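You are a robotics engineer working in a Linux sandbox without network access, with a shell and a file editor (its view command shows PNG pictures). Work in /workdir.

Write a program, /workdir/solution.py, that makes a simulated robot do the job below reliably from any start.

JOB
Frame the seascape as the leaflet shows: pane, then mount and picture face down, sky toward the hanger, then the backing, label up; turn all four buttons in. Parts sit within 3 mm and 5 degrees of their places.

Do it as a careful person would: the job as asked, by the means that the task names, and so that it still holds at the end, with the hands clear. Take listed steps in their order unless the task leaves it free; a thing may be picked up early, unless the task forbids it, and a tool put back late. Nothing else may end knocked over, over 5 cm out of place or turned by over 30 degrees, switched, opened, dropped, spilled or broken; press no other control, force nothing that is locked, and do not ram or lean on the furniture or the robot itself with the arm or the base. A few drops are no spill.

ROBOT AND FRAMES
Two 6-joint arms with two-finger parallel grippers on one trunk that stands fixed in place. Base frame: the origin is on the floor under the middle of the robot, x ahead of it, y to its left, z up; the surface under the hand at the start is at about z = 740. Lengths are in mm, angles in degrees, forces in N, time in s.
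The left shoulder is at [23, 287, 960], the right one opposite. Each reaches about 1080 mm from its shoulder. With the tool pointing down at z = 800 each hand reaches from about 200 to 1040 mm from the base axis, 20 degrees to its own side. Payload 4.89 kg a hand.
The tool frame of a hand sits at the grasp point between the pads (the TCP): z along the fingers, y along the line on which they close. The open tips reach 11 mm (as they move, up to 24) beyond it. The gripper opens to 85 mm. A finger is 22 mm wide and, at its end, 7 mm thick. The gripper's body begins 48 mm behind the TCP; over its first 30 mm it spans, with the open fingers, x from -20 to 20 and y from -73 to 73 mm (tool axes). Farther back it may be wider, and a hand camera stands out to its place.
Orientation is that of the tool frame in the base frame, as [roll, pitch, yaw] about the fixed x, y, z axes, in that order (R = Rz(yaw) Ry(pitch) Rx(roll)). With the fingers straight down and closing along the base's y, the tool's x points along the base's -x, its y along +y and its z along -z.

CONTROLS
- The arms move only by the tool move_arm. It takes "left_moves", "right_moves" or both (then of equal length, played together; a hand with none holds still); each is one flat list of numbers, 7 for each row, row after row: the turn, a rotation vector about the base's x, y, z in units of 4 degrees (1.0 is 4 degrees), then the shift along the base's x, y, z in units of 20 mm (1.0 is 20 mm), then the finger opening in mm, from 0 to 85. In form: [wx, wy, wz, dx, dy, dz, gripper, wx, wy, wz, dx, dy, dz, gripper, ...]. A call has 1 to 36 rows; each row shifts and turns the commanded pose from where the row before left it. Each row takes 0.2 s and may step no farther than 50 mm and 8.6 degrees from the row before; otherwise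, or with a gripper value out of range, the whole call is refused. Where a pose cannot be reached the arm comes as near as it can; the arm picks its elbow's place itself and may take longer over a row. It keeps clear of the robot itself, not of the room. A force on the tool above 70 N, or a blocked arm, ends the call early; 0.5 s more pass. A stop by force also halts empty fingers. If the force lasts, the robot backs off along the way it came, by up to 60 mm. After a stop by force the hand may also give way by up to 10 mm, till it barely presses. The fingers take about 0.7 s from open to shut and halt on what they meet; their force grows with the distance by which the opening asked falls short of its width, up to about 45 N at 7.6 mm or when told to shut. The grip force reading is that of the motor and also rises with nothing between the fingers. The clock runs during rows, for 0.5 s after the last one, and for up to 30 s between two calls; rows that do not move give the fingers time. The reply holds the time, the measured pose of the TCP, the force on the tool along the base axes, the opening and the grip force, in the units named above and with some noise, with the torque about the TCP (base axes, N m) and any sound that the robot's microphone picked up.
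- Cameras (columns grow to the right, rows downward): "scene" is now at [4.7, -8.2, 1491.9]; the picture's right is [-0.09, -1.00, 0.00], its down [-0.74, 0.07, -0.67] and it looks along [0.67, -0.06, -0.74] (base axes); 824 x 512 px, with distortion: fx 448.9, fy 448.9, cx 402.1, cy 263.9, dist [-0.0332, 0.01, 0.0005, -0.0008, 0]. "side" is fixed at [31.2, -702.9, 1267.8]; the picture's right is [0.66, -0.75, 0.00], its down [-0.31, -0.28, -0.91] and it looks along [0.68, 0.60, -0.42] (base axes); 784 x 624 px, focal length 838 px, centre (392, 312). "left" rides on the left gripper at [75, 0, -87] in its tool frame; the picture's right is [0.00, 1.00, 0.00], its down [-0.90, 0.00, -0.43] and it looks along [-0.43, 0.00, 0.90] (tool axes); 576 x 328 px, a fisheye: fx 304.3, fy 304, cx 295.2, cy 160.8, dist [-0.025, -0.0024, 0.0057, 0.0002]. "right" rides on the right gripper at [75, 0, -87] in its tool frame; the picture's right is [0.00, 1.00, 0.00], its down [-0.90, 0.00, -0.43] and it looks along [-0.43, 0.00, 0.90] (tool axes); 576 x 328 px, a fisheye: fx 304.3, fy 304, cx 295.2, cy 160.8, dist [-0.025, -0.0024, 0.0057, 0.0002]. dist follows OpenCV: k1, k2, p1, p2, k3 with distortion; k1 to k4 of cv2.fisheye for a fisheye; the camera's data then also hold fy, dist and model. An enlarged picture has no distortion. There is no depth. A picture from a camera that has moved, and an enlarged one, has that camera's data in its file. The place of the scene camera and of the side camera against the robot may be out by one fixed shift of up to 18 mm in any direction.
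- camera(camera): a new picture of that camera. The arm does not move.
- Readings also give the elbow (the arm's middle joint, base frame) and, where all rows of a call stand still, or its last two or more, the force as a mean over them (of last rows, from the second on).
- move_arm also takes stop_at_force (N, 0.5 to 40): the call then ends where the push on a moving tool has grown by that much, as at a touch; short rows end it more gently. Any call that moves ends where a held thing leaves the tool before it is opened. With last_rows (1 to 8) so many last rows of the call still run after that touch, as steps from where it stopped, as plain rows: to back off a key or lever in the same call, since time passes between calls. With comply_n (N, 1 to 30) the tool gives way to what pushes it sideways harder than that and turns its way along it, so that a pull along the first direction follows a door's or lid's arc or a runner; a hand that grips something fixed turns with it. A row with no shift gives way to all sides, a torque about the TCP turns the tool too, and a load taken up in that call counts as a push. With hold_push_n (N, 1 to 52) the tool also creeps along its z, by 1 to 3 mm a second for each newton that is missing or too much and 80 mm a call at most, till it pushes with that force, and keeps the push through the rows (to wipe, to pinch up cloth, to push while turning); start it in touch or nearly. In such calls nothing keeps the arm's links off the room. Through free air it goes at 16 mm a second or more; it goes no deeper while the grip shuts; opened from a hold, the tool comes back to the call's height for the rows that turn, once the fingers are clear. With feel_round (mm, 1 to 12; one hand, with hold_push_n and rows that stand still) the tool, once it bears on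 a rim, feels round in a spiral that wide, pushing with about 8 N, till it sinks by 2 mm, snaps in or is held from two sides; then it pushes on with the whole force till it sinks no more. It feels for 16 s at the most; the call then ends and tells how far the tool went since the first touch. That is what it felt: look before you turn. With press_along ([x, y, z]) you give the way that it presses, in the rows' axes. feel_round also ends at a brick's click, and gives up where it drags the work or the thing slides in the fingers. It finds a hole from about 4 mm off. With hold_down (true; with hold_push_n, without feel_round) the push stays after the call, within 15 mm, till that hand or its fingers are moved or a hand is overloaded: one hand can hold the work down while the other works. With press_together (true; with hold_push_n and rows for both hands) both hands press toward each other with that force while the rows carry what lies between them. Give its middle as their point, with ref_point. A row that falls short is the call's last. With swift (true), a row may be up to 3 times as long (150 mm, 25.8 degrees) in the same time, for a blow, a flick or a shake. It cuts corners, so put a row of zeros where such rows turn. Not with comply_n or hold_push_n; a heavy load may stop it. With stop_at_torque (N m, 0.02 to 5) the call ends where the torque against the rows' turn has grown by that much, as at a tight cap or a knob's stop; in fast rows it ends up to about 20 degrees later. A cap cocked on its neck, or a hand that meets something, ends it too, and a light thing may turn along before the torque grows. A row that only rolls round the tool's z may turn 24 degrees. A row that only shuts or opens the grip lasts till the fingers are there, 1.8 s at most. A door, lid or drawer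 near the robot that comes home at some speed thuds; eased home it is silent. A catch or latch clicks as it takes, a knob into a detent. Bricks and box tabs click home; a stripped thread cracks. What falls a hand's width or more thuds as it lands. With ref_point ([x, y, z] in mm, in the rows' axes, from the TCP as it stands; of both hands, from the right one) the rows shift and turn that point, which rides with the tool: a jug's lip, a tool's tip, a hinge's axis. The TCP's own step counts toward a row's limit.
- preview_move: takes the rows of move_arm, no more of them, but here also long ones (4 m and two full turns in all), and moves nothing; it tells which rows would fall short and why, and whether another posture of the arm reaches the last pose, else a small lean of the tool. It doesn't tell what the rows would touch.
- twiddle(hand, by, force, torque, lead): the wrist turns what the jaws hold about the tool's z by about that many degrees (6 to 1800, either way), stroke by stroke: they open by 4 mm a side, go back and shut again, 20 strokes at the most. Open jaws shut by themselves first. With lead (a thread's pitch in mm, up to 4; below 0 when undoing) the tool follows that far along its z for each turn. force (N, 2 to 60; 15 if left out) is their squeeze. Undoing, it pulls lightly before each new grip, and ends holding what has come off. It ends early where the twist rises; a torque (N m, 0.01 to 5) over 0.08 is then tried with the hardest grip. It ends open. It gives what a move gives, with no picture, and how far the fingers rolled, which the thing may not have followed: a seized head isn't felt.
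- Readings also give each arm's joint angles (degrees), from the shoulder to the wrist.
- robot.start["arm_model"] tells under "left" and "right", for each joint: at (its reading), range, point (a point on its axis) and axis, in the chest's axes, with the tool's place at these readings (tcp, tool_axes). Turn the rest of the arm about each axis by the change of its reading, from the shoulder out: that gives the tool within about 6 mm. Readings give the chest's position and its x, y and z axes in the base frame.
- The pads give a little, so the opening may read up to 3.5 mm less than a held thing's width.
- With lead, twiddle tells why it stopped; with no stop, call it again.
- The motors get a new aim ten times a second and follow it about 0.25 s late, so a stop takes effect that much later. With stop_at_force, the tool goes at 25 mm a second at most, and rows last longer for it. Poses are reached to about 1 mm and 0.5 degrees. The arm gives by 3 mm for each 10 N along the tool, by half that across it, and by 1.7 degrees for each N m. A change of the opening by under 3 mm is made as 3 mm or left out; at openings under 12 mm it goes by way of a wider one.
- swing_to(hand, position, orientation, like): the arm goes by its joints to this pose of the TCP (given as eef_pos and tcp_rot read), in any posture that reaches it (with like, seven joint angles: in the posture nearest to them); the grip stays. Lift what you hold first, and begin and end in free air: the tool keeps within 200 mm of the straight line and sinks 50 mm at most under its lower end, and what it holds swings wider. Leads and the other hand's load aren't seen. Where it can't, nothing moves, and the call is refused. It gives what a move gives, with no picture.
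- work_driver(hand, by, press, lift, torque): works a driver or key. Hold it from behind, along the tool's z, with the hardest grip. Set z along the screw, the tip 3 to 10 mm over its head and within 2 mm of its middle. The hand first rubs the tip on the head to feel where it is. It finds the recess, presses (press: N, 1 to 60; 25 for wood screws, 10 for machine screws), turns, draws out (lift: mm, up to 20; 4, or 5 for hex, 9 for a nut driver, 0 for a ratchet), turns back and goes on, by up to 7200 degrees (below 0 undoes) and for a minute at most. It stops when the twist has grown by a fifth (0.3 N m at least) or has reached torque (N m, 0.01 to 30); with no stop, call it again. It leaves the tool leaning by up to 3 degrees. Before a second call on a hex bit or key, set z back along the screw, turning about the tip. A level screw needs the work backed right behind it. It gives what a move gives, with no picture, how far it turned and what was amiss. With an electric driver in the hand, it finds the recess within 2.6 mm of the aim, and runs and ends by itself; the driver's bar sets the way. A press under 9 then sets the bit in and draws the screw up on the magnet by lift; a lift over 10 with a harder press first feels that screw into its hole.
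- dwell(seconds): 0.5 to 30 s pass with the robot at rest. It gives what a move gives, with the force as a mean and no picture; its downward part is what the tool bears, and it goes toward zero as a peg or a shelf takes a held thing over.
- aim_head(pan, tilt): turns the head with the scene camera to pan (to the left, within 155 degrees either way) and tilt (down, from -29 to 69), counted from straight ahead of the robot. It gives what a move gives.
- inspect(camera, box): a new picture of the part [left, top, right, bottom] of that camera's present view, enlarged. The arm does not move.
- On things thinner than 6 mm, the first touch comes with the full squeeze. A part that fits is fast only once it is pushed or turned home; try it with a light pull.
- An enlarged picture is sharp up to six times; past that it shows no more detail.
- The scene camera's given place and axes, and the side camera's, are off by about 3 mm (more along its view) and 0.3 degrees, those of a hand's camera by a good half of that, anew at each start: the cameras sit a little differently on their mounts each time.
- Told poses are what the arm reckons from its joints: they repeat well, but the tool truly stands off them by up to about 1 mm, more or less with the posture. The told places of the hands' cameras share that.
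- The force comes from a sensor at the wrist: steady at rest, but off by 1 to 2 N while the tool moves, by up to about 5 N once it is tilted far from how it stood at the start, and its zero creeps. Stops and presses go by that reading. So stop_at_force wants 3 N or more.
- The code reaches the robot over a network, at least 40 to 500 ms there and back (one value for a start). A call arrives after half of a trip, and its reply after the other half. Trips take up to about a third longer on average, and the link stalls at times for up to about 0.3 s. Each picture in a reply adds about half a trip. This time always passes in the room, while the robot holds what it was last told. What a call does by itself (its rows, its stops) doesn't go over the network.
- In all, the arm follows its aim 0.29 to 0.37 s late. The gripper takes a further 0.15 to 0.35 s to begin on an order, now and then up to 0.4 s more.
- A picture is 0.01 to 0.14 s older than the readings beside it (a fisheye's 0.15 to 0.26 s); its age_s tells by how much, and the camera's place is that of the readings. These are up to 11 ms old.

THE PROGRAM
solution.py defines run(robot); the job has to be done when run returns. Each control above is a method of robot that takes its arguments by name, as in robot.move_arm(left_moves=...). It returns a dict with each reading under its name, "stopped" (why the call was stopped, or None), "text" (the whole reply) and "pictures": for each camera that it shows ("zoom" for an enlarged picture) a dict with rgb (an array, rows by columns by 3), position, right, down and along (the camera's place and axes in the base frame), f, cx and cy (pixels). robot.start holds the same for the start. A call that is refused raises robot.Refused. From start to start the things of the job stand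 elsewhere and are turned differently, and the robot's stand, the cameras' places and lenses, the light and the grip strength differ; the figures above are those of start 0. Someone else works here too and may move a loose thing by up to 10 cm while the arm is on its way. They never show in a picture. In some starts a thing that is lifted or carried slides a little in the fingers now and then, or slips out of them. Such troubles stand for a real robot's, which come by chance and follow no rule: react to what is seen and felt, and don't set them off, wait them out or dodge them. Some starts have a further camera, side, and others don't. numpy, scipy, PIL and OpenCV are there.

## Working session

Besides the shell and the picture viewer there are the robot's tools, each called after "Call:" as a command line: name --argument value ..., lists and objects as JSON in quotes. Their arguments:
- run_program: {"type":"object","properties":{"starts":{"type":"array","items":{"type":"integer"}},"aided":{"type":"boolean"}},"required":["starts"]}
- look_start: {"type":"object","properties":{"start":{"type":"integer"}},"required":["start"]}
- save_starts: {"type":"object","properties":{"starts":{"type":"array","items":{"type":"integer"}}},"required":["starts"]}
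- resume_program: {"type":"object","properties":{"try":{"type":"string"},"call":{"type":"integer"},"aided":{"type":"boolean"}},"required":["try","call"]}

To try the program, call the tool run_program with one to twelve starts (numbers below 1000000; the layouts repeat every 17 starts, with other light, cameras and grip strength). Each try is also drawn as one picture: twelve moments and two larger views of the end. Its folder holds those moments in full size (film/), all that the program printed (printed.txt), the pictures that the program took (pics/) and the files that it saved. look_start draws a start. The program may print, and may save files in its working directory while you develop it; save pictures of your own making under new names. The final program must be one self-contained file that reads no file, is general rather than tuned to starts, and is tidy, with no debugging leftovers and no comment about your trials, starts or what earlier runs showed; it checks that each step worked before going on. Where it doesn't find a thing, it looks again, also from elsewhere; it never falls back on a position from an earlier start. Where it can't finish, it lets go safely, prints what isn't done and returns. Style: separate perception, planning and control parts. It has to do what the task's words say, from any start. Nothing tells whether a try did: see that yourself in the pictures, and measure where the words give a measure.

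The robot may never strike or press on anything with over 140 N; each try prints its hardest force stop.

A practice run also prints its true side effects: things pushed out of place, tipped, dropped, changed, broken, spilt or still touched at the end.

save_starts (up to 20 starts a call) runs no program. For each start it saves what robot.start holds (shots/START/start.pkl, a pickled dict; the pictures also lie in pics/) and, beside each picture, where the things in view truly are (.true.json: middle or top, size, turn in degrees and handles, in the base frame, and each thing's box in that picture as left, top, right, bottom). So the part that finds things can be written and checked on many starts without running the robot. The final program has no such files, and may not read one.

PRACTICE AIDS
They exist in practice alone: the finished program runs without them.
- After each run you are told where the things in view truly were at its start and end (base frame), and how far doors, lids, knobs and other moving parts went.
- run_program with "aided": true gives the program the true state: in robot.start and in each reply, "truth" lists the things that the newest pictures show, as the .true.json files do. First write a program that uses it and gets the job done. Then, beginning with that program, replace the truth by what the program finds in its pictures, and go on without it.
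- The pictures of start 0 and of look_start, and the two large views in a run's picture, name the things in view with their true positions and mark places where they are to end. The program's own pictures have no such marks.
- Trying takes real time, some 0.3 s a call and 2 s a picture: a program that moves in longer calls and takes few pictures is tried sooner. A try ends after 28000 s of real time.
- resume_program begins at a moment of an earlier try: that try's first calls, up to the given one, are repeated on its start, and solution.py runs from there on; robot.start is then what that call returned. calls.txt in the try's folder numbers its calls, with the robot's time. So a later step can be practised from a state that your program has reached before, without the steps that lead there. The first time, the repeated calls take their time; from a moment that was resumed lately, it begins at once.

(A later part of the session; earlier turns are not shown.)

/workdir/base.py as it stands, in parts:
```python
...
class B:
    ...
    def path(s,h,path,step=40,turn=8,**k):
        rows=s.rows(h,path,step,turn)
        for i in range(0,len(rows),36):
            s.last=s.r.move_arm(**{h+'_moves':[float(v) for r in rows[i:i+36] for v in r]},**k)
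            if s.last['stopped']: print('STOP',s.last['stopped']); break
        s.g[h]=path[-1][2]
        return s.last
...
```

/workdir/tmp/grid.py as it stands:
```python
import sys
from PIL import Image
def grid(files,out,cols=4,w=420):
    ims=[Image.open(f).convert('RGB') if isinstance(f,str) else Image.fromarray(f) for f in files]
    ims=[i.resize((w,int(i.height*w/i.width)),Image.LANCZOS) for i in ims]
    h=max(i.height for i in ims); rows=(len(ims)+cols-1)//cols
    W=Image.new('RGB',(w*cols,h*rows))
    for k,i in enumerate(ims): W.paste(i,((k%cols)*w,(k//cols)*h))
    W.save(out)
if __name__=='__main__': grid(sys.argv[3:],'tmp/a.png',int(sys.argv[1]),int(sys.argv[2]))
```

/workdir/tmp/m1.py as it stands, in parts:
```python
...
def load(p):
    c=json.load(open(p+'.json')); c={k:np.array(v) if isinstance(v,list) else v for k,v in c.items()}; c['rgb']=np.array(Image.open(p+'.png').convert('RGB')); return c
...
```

View /workdir/tmp/a.png

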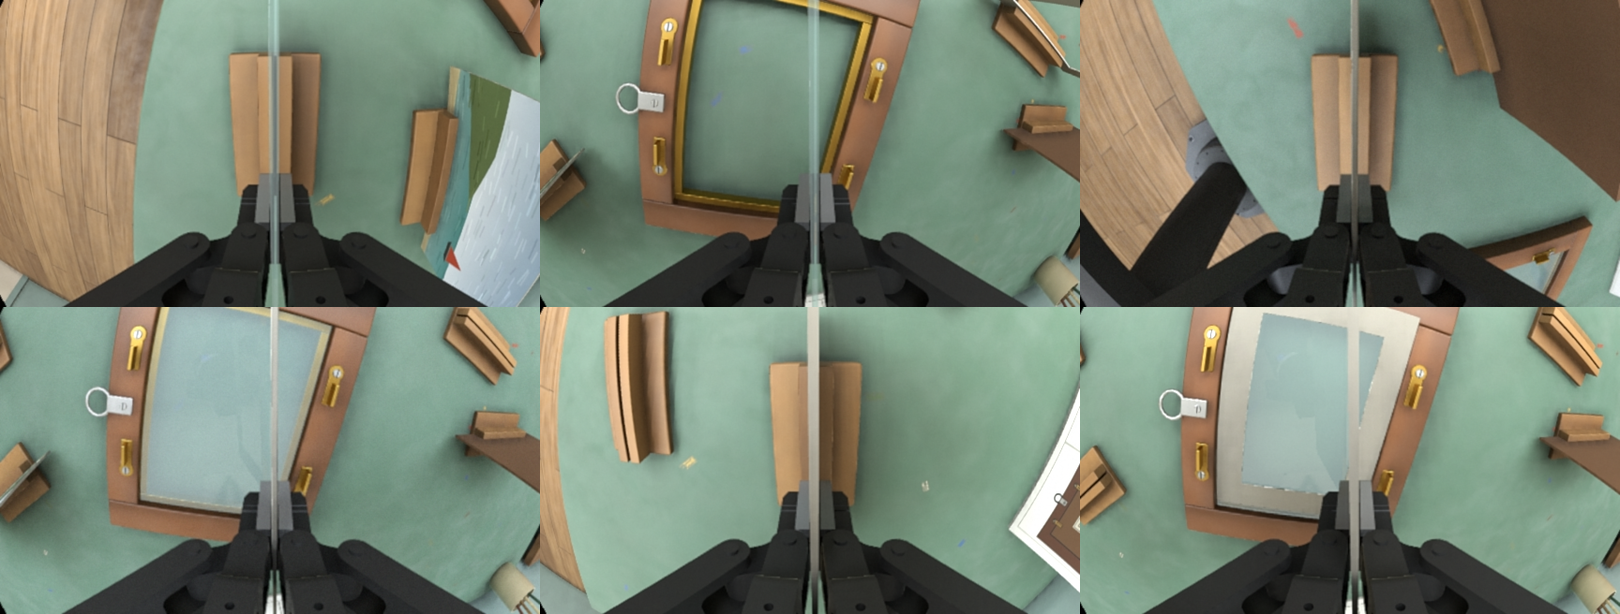

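```bash
cd /workdir; df -h . | tail -1; mkdir -p src; cat > src/a_geom.py <<'EOF'
"""Frames the seascape: pane, mount, picture and backing go in, then the buttons are turned.

Each sheet is taken from its holder by the top edge, carried low over the table, stood in the
rabbet against the wall opposite the hanger and lowered on one finger, like a ladder.

Poses are 4 x 4 matrices; lengths are in mm and angles in degrees. The axes of the things:
  frame   origin under its middle on the table, y toward the hanger, z up
  holder  origin under its middle on the table, x along the slot, y the way its sheet faces
  sheet   origin at the middle of its foot, y out of the face that ends down, z to the top edge
"""
import itertools
from dataclasses import dataclass

import cv2
import numpy as np
from scipy import ndimage, optimize
from scipy.spatial.transform import Rotation

# ======================================================================================
# Dimensions and geometry
# ======================================================================================

TABLE = 740.0
FRAME_BOX = np.array([121.0, 96.0, 22.0])   # half length, half width, height
RABBET = np.array([91.0, 66.0])             # half length and half width of the opening
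LIP = 13.0                                  # height of the ledge that bears the pane
PIVOTS = [(55.0, 76.0), (-55.0, 76.0), (-55.0, -76.0), (55.0, -76.0)]
FIN_RADIUS, FIN_TOP, PLATE_TOP = 18.0, 36.0, 24.0
HOLDER_BOX = np.array([55.0, 30.0, 8.0])    # the holder's base; the sheet stands on it
HOLDER_TOP = 26.0
HALF, HEIGHT = 90.0, 130.0                  # half length and height of a sheet
THICKNESS = {"pane": 2.0, "mount": 1.5, "seascape": 1.5, "backing": 3.0}   # in laying order

DOWN = np.diag([-1.0, 1.0, -1.0, 1.0])      # fingers down, closing along y


def at(x=0.0, y=0.0, z=0.0):
    pose = np.eye(4)
    pose[:3, 3] = x, y, z
    return pose


def turn(x=0.0, y=0.0, z=0.0):
    """The turn by a rotation vector."""
    pose = np.eye(4)
    pose[:3, :3] = Rotation.from_rotvec([x, y, z], degrees=True).as_matrix()
    return pose


def on_table(x, y, yaw):
    return at(x, y, TABLE) @ turn(z=yaw)


def yaw_of(pose):
    return np.degrees(np.arctan2(pose[1, 0], pose[0, 0]))


def planar(pose):
    return np.array([pose[0, 3], pose[1, 3], yaw_of(pose)])


def inverse(pose):
    return np.linalg.inv(pose)


def apply(pose, points):
    return np.asarray(points, float) @ pose[:3, :3].T + pose[:3, 3]


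def wrap(angle):
    return (angle + 180.0) % 360.0 - 180.0


def unit(vector):
    return vector / np.linalg.norm(vector, axis=-1, keepdims=True)


def distance(a, b):
    return np.linalg.norm(a[:3, 3] - b[:3, 3])


def lattice(xs, ys, zs):
    """All points with these coordinates, as a list."""
    return np.stack(np.meshgrid(xs, ys, zs, indexing="ij"), -1).reshape(-1, 3).astype(float)


def box_corners(box):
    return lattice([-box[0], box[0]], [-box[1], box[1]], [0.0, box[2]])


SHEET_CORNERS = lattice([-HALF, HALF], [0.0], [0.0, HEIGHT])


def floor_of(kind):
    """Height over the table of what this sheet is to lie on."""
    order = list(THICKNESS)
    return LIP + sum(THICKNESS[k] for k in order[:order.index(kind)])


def tip_reach(gap):
    """How far the fingertips stand beyond the TCP at this opening."""
    return np.interp(gap, [0, 20, 40, 60, 85], [24.2, 24.5, 22.8, 19.1, 11.3])


EOF
cat > src/b_view.py <<'EOF'
# ======================================================================================
# Perception
# ======================================================================================

class View:
    """A picture with its camera; `correction` is the known error of the camera's told pose."""

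    def __init__(self, picture, correction=np.eye(4)):
        self.picture = picture
        self.rgb = np.asarray(picture["rgb"], np.float32)
        self.told = at(*picture["position"])
        self.told[:3, :3] = np.column_stack([picture[k] for k in ("right", "down", "along")])
        self.pose = self.told @ correction
        self.f = picture["f"]
        self.size = np.array(self.rgb.shape[1::-1], float)

    @property
    def eye(self):
        return self.pose[:3, 3]

    def project(self, points, pose=None):
        """Pixels of these points, for the camera where it is or at another pose."""
        local = apply(inverse(self.pose if pose is None else pose), points)
        depth = np.where(local[..., 2] > 1.0, local[..., 2], np.nan)
        x, y = local[..., 0] / depth, local[..., 1] / depth
        k, r2 = self.picture.get("dist"), x * x + y * y
        if self.picture.get("model") == "fisheye":
            r = np.sqrt(r2) + 1e-12
            a = np.arctan(r)
            scale = a * (1 + k[0] * a**2 + k[1] * a**4 + k[2] * a**6 + k[3] * a**8) / r
            x, y = x * scale, y * scale
        elif k is not None:
            scale = 1 + k[0] * r2 + k[1] * r2**2 + k[4] * r2**3
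            x, y = (x * scale + 2 * k[2] * x * y + k[3] * (r2 + 2 * x * x),
                    y * scale + k[2] * (r2 + 2 * y * y) + 2 * k[3] * x * y)
        return np.stack([self.picture["cx"] + self.f * x,
                         self.picture["cy"] + self.picture.get("fy", self.f) * y], -1)

    def colours(self, points):
        """The colours seen at these points; NaN outside the picture."""
        pixels = self.project(points)
        inside = np.all((pixels > 1.0) & (pixels < self.size - 1.0), -1)
        u, v = np.moveaxis(np.where(inside[..., None], pixels - 0.5, 0.0), -1, 0)
        rgb = np.stack([ndimage.map_coordinates(self.rgb[..., c], [v, u], order=1)
                        for c in range(3)], -1)
        rgb[~inside] = np.nan
        return rgb


EOF
cat > src/d_reach.py <<'EOF'
# ======================================================================================
# Planning
# ======================================================================================

class Reach:
    """How far an arm has to stretch, and how its wrist stands, for a tool pointing downward."""

    def __init__(self, model, chest):
        points = np.array(model["point"]) + chest
        axis = np.array(model["axis"][1])
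        tcp, along = np.array(model["tcp"]) + chest, np.array(model["tool_axes"][2])
        self.base = np.array([*points[0, :2], points[1, 2]])
        self.tool_length = (tcp - points[5]) @ along
        wrist = tcp - self.tool_length * along
        self.offset = (wrist - self.base) @ axis
        chain = np.array([points[1], points[3], points[4], wrist])
        links = np.diff(chain - np.outer(chain @ axis, axis), axis=0)
        upper, fore, self.wrist_link = np.linalg.norm(links, axis=1)
        self.length = upper + fore

    def _plane(self, poses):
        """The wrist's centre from the arm's base, and the azimuth of the arm's plane (radians)."""
        wrist = poses[..., :3, 3] - self.tool_length * poses[..., :3, 2] - self.base
        span = np.maximum(np.hypot(wrist[..., 0], wrist[..., 1]), abs(self.offset))
        return wrist, np.arctan2(wrist[..., 1], wrist[..., 0]) - np.arcsin(self.offset / span)

    def spare(self, poses):
        """By how much the arm could stretch farther at these poses."""
        poses = np.asarray(poses)
        wrist, azimuth = self._plane(poses)
        axis = np.stack([-np.sin(azimuth), np.cos(azimuth), np.zeros_like(azimuth)], -1)
        link = self.wrist_link * unit(np.cross(poses[..., :3, 2], axis))
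        return self.length - np.linalg.norm(wrist - self.offset * axis - link, axis=-1)

    def azimuth(self, pose):
        return np.degrees(self._plane(pose)[1])

    def twist(self, pose):
        """The turn of the last joint from its middle."""
        return wrap(yaw_of(pose @ DOWN) - self.azimuth(pose))

    def drawn_in(self, pose, spare=15.0):
        """The pose, moved level toward the arm's base as far as it takes to reach it."""
        step = at(*(5.0 * unit(self.base[:2] - pose[:2, 3])))
        for _ in range(100):
            if self.spare(pose) >= spare:
                break
            pose = step @ pose
        return pose

    def sweep(self, start, goal):
        """Poses from start to goal, turning the way round that the last joint allows."""
        ends = []
        for pose in (start, goal):
            heading = self.azimuth(pose) + self.twist(pose)
            tilt = pose[:3, :3] @ (turn(z=heading) @ DOWN)[:3, :3].T
            ends.append([*pose[:3, 3], *Rotation.from_matrix(tilt).as_rotvec(degrees=True), heading])
        count = 2 + int(abs(ends[1][6] - ends[0][6]) // 24)
        return [at(*q[:3]) @ turn(*q[3:6]) @ turn(z=q[6]) @ DOWN
                for q in np.linspace(*ends, count)[1:]]


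EOF
cat > src/f_hand.py <<'EOF'
# ======================================================================================
# Control
# ======================================================================================

TRAVEL_Z = TABLE + 195.0      # at this height of the TCP the fingers pass over standing sheets


class Trouble(Exception):
    """A step did not work."""


class Link:
    """The robot's calls, keeping the newest readings."""

    def __init__(self, robot):
        self.robot = robot
        self.readings = dict(robot.start)

    def call(self, control, **arguments):
        try:
            reply = getattr(self.robot, control)(**arguments)
        except self.robot.Refused as refusal:
            raise Trouble(f"{control} was refused: {refusal}") from refusal
        self.readings.update(reply)
        return reply


class Camera:
    """Takes pictures with one camera, corrected for its mounting error once that is known."""

    def __init__(self, link, name, carrier=lambda: np.eye(4)):
        self.link, self.name, self.carrier = link, name, carrier
        self.correction = np.eye(4)
        self.whole()

    def whole(self):
        picture = self.link.call("camera", camera=self.name)["pictures"][self.name]
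        self.lens = View(picture, self.correction)
        self.mount = inverse(self.carrier()) @ self.lens.told
        return self.lens

    def close_up(self, points, margin=10.0):
        """An enlarged picture of the part of the view that holds these points."""
        pixels = self.lens.project(points, self.carrier() @ self.mount @ self.correction)
        low = np.maximum(pixels.min(0) - margin, 0.0)
        high = np.minimum(pixels.max(0) + margin, self.lens.size)
        if not np.all(high - low > 20.0):
            return self.whole()
        reply = self.link.call("inspect", camera=self.name, box=[int(v) for v in (*low, *high)])
        return View(reply["pictures"]["zoom"], self.correction)


class Hand:
    """Moves one arm."""

    def __init__(self, link, side):
        self.link, self.side = link, side
        self.opening = 85.0
        self.reach = Reach(link.readings["arm_model"][side], link.readings["chest position"])
        self.camera = Camera(link, side, lambda: self.pose)

    @property
    def pose(self):
        pose = at(*self.link.readings[self.side + "_eef_pos"])
        angles = self.link.readings[self.side + "_tcp_rot"]
        pose[:3, :3] = Rotation.from_euler("xyz", angles, degrees=True).as_matrix()
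        return pose

    @property
    def gap(self):
        return self.link.readings[self.side + "_finger_gap"]

    def _play(self, rows, **options):
        """Plays the rows; tells why they were stopped, or None."""
        for first in range(0, len(rows), 36):
            moves = [float(v) for row in rows[first:first + 36] for v in (*row, self.opening)]
            stopped = self.link.call("move_arm", **{self.side + "_moves": moves}, **options)["stopped"]
            if stopped:
                return stopped
        return None

    def follow(self, poses, speed=200.0, turn_speed=40.0, **options):
        """Goes through the poses in straight lines; tells why it was stopped, or None."""
        rows, last = [], self.pose
        for pose in poses:
            spin = Rotation.from_matrix(pose[:3, :3] @ last[:3, :3].T).as_rotvec(degrees=True)
            shift = pose[:3, 3] - last[:3, 3]
            seconds = max(np.linalg.norm(shift) / speed, np.linalg.norm(spin) / turn_speed)
            count = max(1, int(np.ceil(seconds / 0.2)))
            rows += [np.concatenate([spin / 4.0, shift / 20.0]) / count] * count
            last = pose
        return self._play(rows, **options)

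    def go(self, poses, **options):
        """Like follow, where nothing is meant to be in the way."""
        stopped = self.follow(poses, **options)
        if stopped or distance(self.pose, poses[-1]) > 6.0:
            raise Trouble(f"the {self.side} hand did not arrive: {stopped or 'out of reach'}")

    def shift(self, x=0.0, y=0.0, z=0.0, **options):
        return self.follow([at(x, y, z) @ self.pose], **options)

    def touch_down(self, depth):
        """Lowers the hand gently by this much at most; tells whether it met something."""
        return self.shift(z=-depth, speed=9.0, stop_at_force=4.0) is not None

    def grip(self, opening):
        self.opening = opening
        self._play([np.zeros(6)])

    def travel(self, goal, opening=None):
        """Takes the empty hand to the goal, passing over the things on the table."""
        def raised(pose):
            return self.reach.drawn_in(at(z=max(0.0, TRAVEL_Z - pose[2, 3])) @ pose, 5.0)

        if self.pose[2, 3] < TRAVEL_Z - 5.0:
            self.go([raised(self.pose)], speed=150.0)
        self.opening = self.opening if opening is None else opening
        self.go(self.reach.sweep(self.pose, raised(goal)) + [goal])

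    def park(self):
        """Takes the hand to its own side, out of the scene camera's way."""
        goal = at(380.0, np.sign(self.reach.base[1]) * 620.0, 1020.0) @ DOWN
        if distance(self.pose, goal) > 20.0:
            self.travel(goal, 85.0)


EOF
cat > src/spy.py <<'EOF'
import json, pickle
class Spy:
    """development only: logs replies and pictures with the truth"""
    def __init__(s, r):
        s.r=r; s.start=r.start; s.Refused=r.Refused; s.f=open('log.jsonl','w'); s.tag=''; s.n=0; s.known={}; s.holders=[]; s.p=open('views.pkl','wb'); s.note(r.start,'start',{})
    def note(s,o,n,k):
        T=o.get('truth') or []
        for x in T:
            if x['name']!='slotted holder': s.known[x['name']]=x
        H=[x for x in T if x['name']=='slotted holder']
        s.holders=H+[x for x in s.holders if all(np.linalg.norm(np.subtract(x['centre'],y['centre']))>60 for y in H)]
        rd={a:v for a,v in o.items() if a not in('pictures','arm_model')}
        s.f.write(json.dumps(dict(n=s.n,call=n,tag=s.tag,args={a:v for a,v in k.items() if 'moves' not in a},r=rd))+'\n'); s.f.flush()
        if n!='start':
            for c,p in o.get('pictures',{}).items():
                p=dict(p); p['rgb']=cv2.imencode('.png',p['rgb'])[1]
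                pickle.dump(dict(n=s.n,tag=s.tag,cam=k.get('camera'),kind=c,pic=p,r=rd,known=dict(s.known),holders=list(s.holders)),s.p); s.p.flush()
        s.n+=1
    def __getattr__(s,n):
        def f(**k):
            o=getattr(s.r,n)(**k); s.note(o,n,k); return o
        return f
NAMES={'pane':'clear pane','mount':'window mount','seascape':'seascape','backing':'backing board'}
def true_frame(K):
    f=K['picture frame']; fy=f['yaw']; R=turn(z=fy)[:3,:3]
    c=np.array(f['centre'])+R@[0,10.6,9]
    L=[(0,-10.6)];W=[f['centre'][:2]]
    for n,l in(('far left',(-55,76)),('far right',(55,76)),('near left',(-55,-76)),('near right',(55,-76))):
        x=K.get(n+' turn button')
        if x and np.linalg.norm(c+R@[*l,0]-x['pivot'])<2.2: L.append(l);W.append(x['pivot'][:2])
    L=np.array(L)@[1,1j];W=np.array(W)@[1,1j]
    q=((W-W.mean())*np.conj(L-L.mean())).sum()+5000*np.exp(1j*np.radians(fy)); q/=abs(q)
    c=W.mean()-q*L.mean()
    return on_table(c.real,c.imag,np.degrees(np.angle(q))+180)
def true_holder(K,kind):
    s=K[NAMES[kind]]
    return on_table(*s['centre'][:2],s['yaw']+180)@at(y=0 if s['tilt']==90 else 1.7)
EOF
cat > src/collect.py <<'EOF'
def run(robot):
    spy=Spy(robot); link=Link(spy)
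    hands={s:Hand(link,s) for s in('left','right')}
    for h in hands.values(): h.park()
    spy.tag='scene'; scene=Camera(link,'scene')
    F=true_frame(spy.known)
    scene.close_up(apply(at(*F[:3,3]),lattice([-220,260],[-430,430],[0,140])))
    spy.tag='scene_frame'; scene.close_up(apply(F,box_corners(FRAME_BOX)),14)
    for s,h in hands.items():
        spy.tag='survey'
        h.travel(h.reach.drawn_in(at(F[0,3]-60,F[1,3]+(290 if s=='left' else -290),1050)@DOWN)); h.camera.whole()
        for kind in (('mount','backing') if s=='left' else ('pane','seascape')):
            H=true_holder(spy.known,kind); spy.tag='holder_'+kind
            p=min([H@at(z=195)@turn(z=k)@DOWN@at(x=15) for k in(0,180)],key=lambda p:abs(h.reach.twist(p)))
            h.travel(h.reach.drawn_in(p)); h.camera.close_up(apply(H,box_corners(HOLDER_BOX)),30)
        spy.tag='calib'
        az=h.reach.azimuth(F@at(z=195)@DOWN)
        for d in(-90,0,90):
            h.travel(h.reach.drawn_in(at(*F[:3,3])@turn(z=az+d)@at(-45,0,195)@DOWN)); h.camera.close_up(apply(F,box_corners(FRAME_BOX)))
        kind='mount' if s=='left' else 'pane'; D=28 if kind=='mount' else 36
        H=true_holder(spy.known,kind); S=H@at(z=8)
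        G=min([at(z=130-D)@turn(z=k)@DOWN for k in(0,180)],key=lambda g:abs(h.reach.twist(F@g)))
        h.travel(at(z=60)@S@G,30); h.go([S@G],speed=80); h.grip(0)
        h.go([at(z=38)@S@G],speed=30); spy.tag='held_'+kind
        scene.close_up(apply(h.pose@inverse(G),SHEET_CORNERS),16)
        P0=h.pose
        h.follow([at(*(F[:2,3]-H[:2,3]))@P0],speed=80); P1=h.pose
        scene.close_up(apply(h.pose@inverse(G),SHEET_CORNERS),16)
        h.follow(h.reach.sweep(h.pose,F@at(z=46)@turn(z=30)@G)); spy.tag='over_'+kind
        scene.close_up(np.vstack([apply(h.pose@inverse(G),SHEET_CORNERS),apply(F,box_corners(FRAME_BOX))]),8)
        h.follow(h.reach.sweep(h.pose,P1)); h.follow([P0],speed=80); h.follow([S@G],speed=10,stop_at_force=4); h.grip(30)
        h.park()
EOF
cat src/a_geom.py src/b_view.py src/d_reach.py src/f_hand.py src/spy.py src/collect.py > solution.py
```

```text
/dev/vda        252G  1.7G   80G   2% /
```

Call:
run_program --starts '[34,19,22,26,27,29]' --aided true

```text
start 34: the program ran to its end; ended at 134 s after 61 calls; force stops 0; side effects: none; picture: runs/010_start34/film.png
truly, at the start (base frame, mm): picture frame middle [612.0, -68.0, 753.0], turned -8.0 degrees; clear pane middle [521.0, -364.0, 813.0], turned -113.0 degrees; window mount middle [541.0, 170.0, 813.0], turned -111.0 degrees; seascape middle [771.0, -364.0, 813.0], turned -58.0 degrees; backing board middle [653.0, 205.0, 813.0], turned -101.0 degrees; far left turn button middle [582.0, 24.0, 766.0], turned to 0.0 degrees (shut 0.0, open 90.0); slotted holder middle [539.0, 171.0, 753.0], turned -111.0 degrees; far right turn button middle [666.0, 12.0, 766.0], turned to 0.0 degrees (shut 0.0, open 90.0); slotted holder middle [653.0, 205.0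, 753.0], turned -101.0 degrees; near left turn button middle [560.0, -126.0, 766.0], turned to 0.0 degrees (shut 0.0, open 90.0); slotted holder middle [519.0, -364.0, 753.0], turned -113.0 degrees; slotted holder middle [769.0, -365.0, 753.0], turned -58.0 degrees; near right turn button middle [645.0, -138.0, 766.0], turned to 0.0 degrees (shut 0.0, open 90.0); leaflet middle [937.0, -54.0, 873.0], turned -92.0 degrees
truly, at the end (base frame, mm): picture frame middle [612.0, -68.0, 753.0], turned -8.0 degrees; clear pane middle [516.0, -373.0, 813.0], turned -113.0 degrees; window mount middle [541.0, 170.0, 813.0], turned -111.0 degrees; seascape middle [771.0, -364.0, 813.0], turned -58.0 degrees; backing board middle [653.0, 205.0, 813.0], turned -101.0 degrees; slotted holder middle [520.0, -364.0, 753.0], turned -113.0 degrees
truly, parts that move: far left turn button turns from 0 (shut) to 90 (open) degrees: 0 at the start, 0 to 0 on the way, 0 at the end; far right turn button turns from 0 (shut) to 90 (open) degrees: 0 at the start, 0 to 0 on the way, 0 at the end; near left turn button turns from 0 (shut) to 90 (open) degrees: 0 at the start, 0 to 0 on the way, 0 at the end; near right turn button turns from 0 (shut) to 90 (open) degrees: 0 at the start, 0 to 0 on the way, 0 at the end

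start 19: the program ran to its end; ended at 132 s after 61 calls; force stops 0; side effects: none; picture: runs/010_start19/film.png
truly, at the start (base frame, mm): picture frame middle [762.0, 78.0, 753.0], turned 81.0 degrees; clear pane middle [735.0, -175.0, 813.0], turned -57.0 degrees; window mount middle [679.0, 408.0, 813.0], turned -97.0 degrees; seascape middle [903.0, -176.0, 813.0], turned -94.0 degrees; backing board middle [873.0, 419.0, 813.0], turned -96.0 degrees; slotted holder middle [677.0, 409.0, 753.0], turned -97.0 degrees; far left turn button middle [670.0, 50.0, 766.0], turned to 0.0 degrees (shut 0.0, open 90.0); slotted holder middle [734.0, -176.0, 753.0], turned -57.0 degrees; far right turn button middle [684.0, 134.0, 766.0], turned to 0.0 degrees (shut 0.0, open 90.0); slotted holder middle [873.0, 419.0, 753.0], turned -96.0 degrees; near right turn button middle [834.0, 110.0, 766.0], turned to 0.0 degrees (shut 0.0, open 90.0); near left turn button middle [820.0, 26.0, 766.0], turned to 0.0 degrees (shut 0.0, open 90.0)
truly, at the end (base frame, mm): picture frame middle [784.0, -132.0, 753.0], turned 88.0 degrees; clear pane middle [767.0, -314.0, 813.0], turned -32.0 degrees; window mount middle [679.0, 418.0, 813.0], turned -97.0 degrees; seascape middle [903.0, -176.0, 813.0], turned -95.0 degrees; backing board middle [873.0, 419.0, 813.0], turned -96.0 degrees; slotted holder middle [683.0, 450.0, 753.0], turned -97.0 degrees
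truly, parts that move: far left turn button turns from 0 (shut) to 90 (open) degrees: 0 at the start, 0 to 0 on the way, 0 at the end; far right turn button turns from 0 (shut) to 90 (open) degrees: 0 at the start, 0 to 0 on the way, 0 at the end; near right turn button turns from 0 (shut) to 90 (open) degrees: 0 at the start, 0 to 0 on the way, 0 at the end; near left turn button turns from 0 (shut) to 90 (open) degrees: 0 at the start, 0 to 0 on the way, 0 at the end

start 22: the program ran to its end; ended at 140 s after 61 calls; force stops 0; side effects: none; picture: runs/010_start22/film.png
truly, at the start (base frame, mm): picture frame middle [855.0, 34.0, 753.0], turned 3.0 degrees; clear pane middle [682.0, -193.0, 813.0], turned -102.0 degrees; window mount middle [694.0, 409.0, 813.0], turned -85.0 degrees; seascape middle [882.0, -228.0, 813.0], turned -110.0 degrees; backing board middle [786.0, 286.0, 813.0], turned -93.0 degrees; slotted holder middle [692.0, 409.0, 753.0], turned -85.0 degrees; slotted holder middle [681.0, -193.0, 753.0], turned -102.0 degrees; slotted holder middle [786.0, 286.0, 753.0], turned -93.0 degrees; far left turn button middle [808.0, 118.0, 766.0], turned to 0.0 degrees (shut 0.0, open 90.0); far right turn button middle [893.0, 123.0, 766.0], turned to 0.0 degrees (shut 0.0, open 90.0); slotted holder middle [880.0, -227.0, 753.0], turned -110.0 degrees; near left turn button middle [817.0, -34.0, 766.0], turned to 0.0 degrees (shut 0.0, open 90.0)
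truly, at the end (base frame, mm): picture frame middle [855.0, 34.0, 753.0], turned 3.0 degrees; clear pane middle [680.0, -192.0, 813.0], turned -102.0 degrees; window mount middle [692.0, 410.0, 813.0], turned -85.0 degrees; seascape middle [882.0, -228.0, 813.0], turned -110.0 degrees; backing board middle [796.0, 286.0, 813.0], turned -75.0 degrees
truly, parts that move: far left turn button turns from 0 (shut) to 90 (open) degrees: 0 at the start, 0 to 0 on the way, 0 at the end; far right turn button turns from 0 (shut) to 90 (open) degrees: 0 at the start, 0 to 0 on the way, 0 at the end; near left turn button turns from 0 (shut) to 90 (open) degrees: 0 at the start, 0 to 0 on the way, 0 at the end; near right turn button turns from 0 (shut) to 90 (open) degrees: 0 at the start, 0 to 0 on the way, 0 at the end

start 26: the program ran to its end; ended at 117 s after 61 calls; force stops 0; side effects: none; picture: runs/010_start26/film.png
truly, at the start (base frame, mm): picture frame middle [824.0, 55.0, 753.0], turned -116.0 degrees; clear pane middle [665.0, -223.0, 813.0], turned -124.0 degrees; window mount middle [649.0, 312.0, 813.0], turned -87.0 degrees; seascape middle [793.0, -202.0, 813.0], turned -61.0 degrees; backing board middle [795.0, 311.0, 813.0], turned -124.0 degrees; slotted holder middle [663.0, -222.0, 753.0], turned -124.0 degrees; slotted holder middle [792.0, -203.0, 753.0], turned -61.0 degrees; slotted holder middle [647.0, 312.0, 753.0], turned -87.0 degrees; slotted holder middle [795.0, 311.0, 753.0], turned -124.0 degrees; near left turn button middle [783.0, 122.0, 766.0], turned to 0.0 degrees (shut 0.0, open 90.0); near right turn button middle [746.0, 45.0, 766.0], turned to 0.0 degrees (shut 0.0, open 90.0);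 far right turn button middle [883.0, -21.0, 766.0], turned to 0.0 degrees (shut 0.0, open 90.0)
truly, at the end (base frame, mm): picture frame middle [824.0, 55.0, 753.0], turned -116.0 degrees; clear pane middle [668.0, -221.0, 813.0], turned -124.0 degrees; window mount middle [648.0, 311.0, 813.0], turned -87.0 degrees; seascape middle [793.0, -202.0, 813.0], turned -61.0 degrees; backing board middle [804.0, 307.0, 813.0], turned -112.0 degrees
truly, parts that move: near left turn button turns from 0 (shut) to 90 (open) degrees: 0 at the start, 0 to 0 on the way, 0 at the end; near right turn button turns from 0 (shut) to 90 (open) degrees: 0 at the start, 0 to 0 on the way, 0 at the end; far right turn button turns from 0 (shut) to 90 (open) degrees: 0 at the start, 0 to 0 on the way, 0 at the end; far left turn button turns from 0 (shut) to 90 (open) degrees: 0 at the start, 0 to 0 on the way, 0 at the end

start 27: the program ran to its end; ended at 114 s after 61 calls; force stops 0; side effects: none; picture: runs/010_start27/film.png
truly, at the start (base frame, mm): picture frame middle [686.0, 116.0, 753.0], turned -175.0 degrees; clear pane middle [596.0, -106.0, 813.0], turned -100.0 degrees; window mount middle [573.0, 363.0, 813.0], turned -79.0 degrees; seascape middle [737.0, -196.0, 813.0], turned -117.0 degrees; backing board middle [704.0, 339.0, 813.0], turned -81.0 degrees; slotted holder middle [595.0, -106.0, 753.0], turned -100.0 degrees; slotted holder middle [735.0, -195.0, 753.0], turned -117.0 degrees; far right turn button middle [651.0, 26.0, 766.0], turned to 0.0 degrees (shut 0.0, open 90.0); far left turn button middle [736.0, 33.0, 766.0], turned to 0.0 degrees (shut 0.0, open 90.0); slotted holder middle [572.0, 363.0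, 753.0], turned -79.0 degrees; slotted holder middle [704.0, 339.0, 753.0], turned -81.0 degrees; near right turn button middle [638.0, 177.0, 766.0], turned to 0.0 degrees (shut 0.0, open 90.0); near left turn button middle [723.0, 184.0, 766.0], turned to 0.0 degrees (shut 0.0, open 90.0)
truly, at the end (base frame, mm): picture frame middle [686.0, 116.0, 753.0], turned -175.0 degrees; clear pane middle [591.0, -110.0, 813.0], turned -100.0 degrees; window mount middle [571.0, 362.0, 813.0], turned -79.0 degrees; seascape middle [737.0, -196.0, 813.0], turned -117.0 degrees; backing board middle [704.0, 339.0, 813.0], turned -81.0 degrees; slotted holder middle [571.0, 363.0, 753.0], turned -79.0 degrees
truly, parts that move: far right turn button turns from 0 (shut) to 90 (open) degrees: 0 at the start, 0 to 0 on the way, 0 at the end; far left turn button turns from 0 (shut) to 90 (open) degrees: 0 at the start, 0 to 0 on the way, 0 at the end; near right turn button turns from 0 (shut) to 90 (open) degrees: 0 at the start, 0 to 0 on the way, 0 at the end; near left turn button turns from 0 (shut) to 90 (open) degrees: 0 at the start, 0 to 0 on the way, 0 at the end

start 29: the program ran to its end; ended at 117 s after 61 calls; force stops 0; side effects: none; picture: runs/010_start29/film.png
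truly, at the start (base frame, mm): picture frame middle [855.0, -19.0, 753.0], turned 169.0 degrees; clear pane middle [771.0, -351.0, 813.0], turned -65.0 degrees; window mount middle [782.0, 229.0, 813.0], turned -62.0 degrees; seascape middle [898.0, -349.0, 813.0], turned -115.0 degrees; backing board middle [974.0, 242.0, 813.0], turned -114.0 degrees; slotted holder middle [769.0, -352.0, 753.0], turned -65.0 degrees; slotted holder middle [897.0, -348.0, 753.0], turned -115.0 degrees
truly, at the end (base frame, mm): picture frame middle [943.0, 142.0, 753.0], turned 144.0 degrees; clear pane middle [709.0, -388.0, 759.0], turned -62.0 degrees; window mount middle [763.0, 259.0, 813.0], turned -60.0 degrees; seascape middle [898.0, -349.0, 813.0], turned -115.0 degrees; backing board middle [1015.0, 306.0, 813.0], turned -116.0 degrees
truly, parts that move: near right turn button turns from 0 (shut) to 90 (open) degrees: 0 at the start, 0 to 0 on the way, 0 at the end; near left turn button turns from 0 (shut) to 90 (open) degrees: 0 at the start, 0 to 0 on the way, 0 at the end; far right turn button turns from 0 (shut) to 90 (open) degrees: 0 at the start, 0 to 0 on the way, 0 at the end; far left turn button turns from 0 (shut) to 90 (open) degrees: 0 at the start, 0 to 0 on the way, 0 at the end
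```

```bash
cd /workdir; cat > tmp/trace.py <<'EOF'
import json,sys,numpy as np
from scipy.spatial.transform import Rotation as Rot
for d in sys.argv[1:]:
    print('==',d); pk={}; loc0={}
    for l in open(d+'/log.jsonl'):
        e=json.loads(l); r=e['r']
        for x in r.get('truth',[]):
            n=x['name']
            if n not in('picture frame','clear pane','window mount','seascape','backing board'): continue
            held=None
            for h in('left','right'):
                if h+'_eef_pos' in r and r[h+'_finger_gap']<4 and n!='picture frame':
                    R=Rot.from_euler('xyz',r[h+'_tcp_rot'],degrees=True).as_matrix(); loc=R.T@(np.array(x['centre'])-r[h+'_eef_pos'])
                    if np.linalg.norm(loc-[0,0,45])<60 and x['tilt']>60: held=h,loc
            if held:
                if n in loc0 and np.linalg.norm(held[1]-loc0[n])>2.6: print('  ',e['n'],r['time'],e['tag'],n,'slid',loc0[n].round(),'->',held[1].round(),x['foot_top_z'],'gap',r[held[0]+'_finger_gap'])
                if n not in loc0 or np.linalg.norm(held[1]-loc0[n])>2.6: loc0[n]=held[1]
            elif n in pk and np.linalg.norm(np.subtract(x['centre'],pk[n]))>6 and (n=='picture frame' or n not in loc0): print('  ',e['n'],r.get('time'),e['tag'],n,'moved',pk[n],x['centre'],x['yaw'])
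            pk[n]=x['centre']
        if r.get('stopped') and 'as much as was asked' not in r['stopped']: print('  ',e['n'],e['tag'],r['stopped'][:100])
EOF
python3 tmp/trace.py runs/010_start*
cat > tmp/dev.py <<'EOF'
import pickle,glob,cv2,sys,numpy as np
sys.path.insert(0,'/workdir/tmp')
from grid import grid
def source(*parts):
    g={}; exec(compile(''.join(open(f'/workdir/src/{p}.py').read() for p in parts),'src','exec'),g); return g
def views(d):
    out=[]
    with open(d+'/views.pkl','rb') as f:
        while True:
            try: e=pickle.load(f)
            except EOFError: break
            e['pic']['rgb']=cv2.imdecode(e['pic']['rgb'],1); out.append(e)
    return out
EOF
cat > tmp/v.py <<'EOF'
from dev import *
ims=[]
for s in (34,22,27):
    V=views(f'runs/010_start{s}')
    ims+=[e['pic']['rgb'] for e in V if e['tag'] in('held_pane','over_pane')]
grid(ims,'tmp/a.png',3,560)
EOF
python3 tmp/v.py
```

```text
== runs/010_start19
   23 38.2 calib window mount slid [-0. -0. 37.] -> [-0.  0. 75.] [748.0, 878.0] gap 1.5
   25 43.5 held_mount picture frame moved [762.0, 78.0, 753.0] [789.0, -125.0, 753.0] 86.0
   25 43.5 held_mount clear pane moved [735.0, -175.0, 813.0] [766.0, -310.0, 813.0] -36.0
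   25 43.5 held_mount window mount slid [-0.  0. 75.] -> [-4.  0. 74.] [742.0, 885.0] gap 1.5
   27 48.6 held_mount picture frame moved [789.0, -125.0, 753.0] [784.0, -132.0, 753.0] 88.0
== runs/010_start22
   25 51.1 held_mount backing board moved [786.0, 286.0, 813.0] [800.0, 276.0, 813.0] -75.0
   30 65.7 over_mount backing board moved [800.0, 276.0, 813.0] [796.0, 286.0, 813.0] -75.0
== runs/010_start26
   25 45.6 held_mount backing board moved [795.0, 311.0, 813.0] [805.0, 305.0, 813.0] -112.0
== runs/010_start27
== runs/010_start29
   52 96.6 held_pane picture frame moved [855.0, -19.0, 753.0] [912.0, 102.0, 753.0] 140.0
   52 96.6 held_pane clear pane slid [ 0. -0. 28.] -> [ 6.  1. 75.] [740.0, 871.0] gap 2.1
   52 96.6 held_pane backing board moved [974.0, 242.0, 813.0] [984.0, 265.0, 813.0] -113.0
   54 100.7 held_pane picture frame moved [912.0, 102.0, 753.0] [943.0, 142.0, 753.0] 144.0
   54 100.7 held_pane backing board moved [984.0, 265.0, 813.0] [1015.0, 306.0, 813.0] -116.0
   56 104.5 over_pane clear pane slid [ 6.  1. 75.] -> [ 6. -2. 75.] [740.0, 871.0] gap 2.1
== runs/010_start34
```

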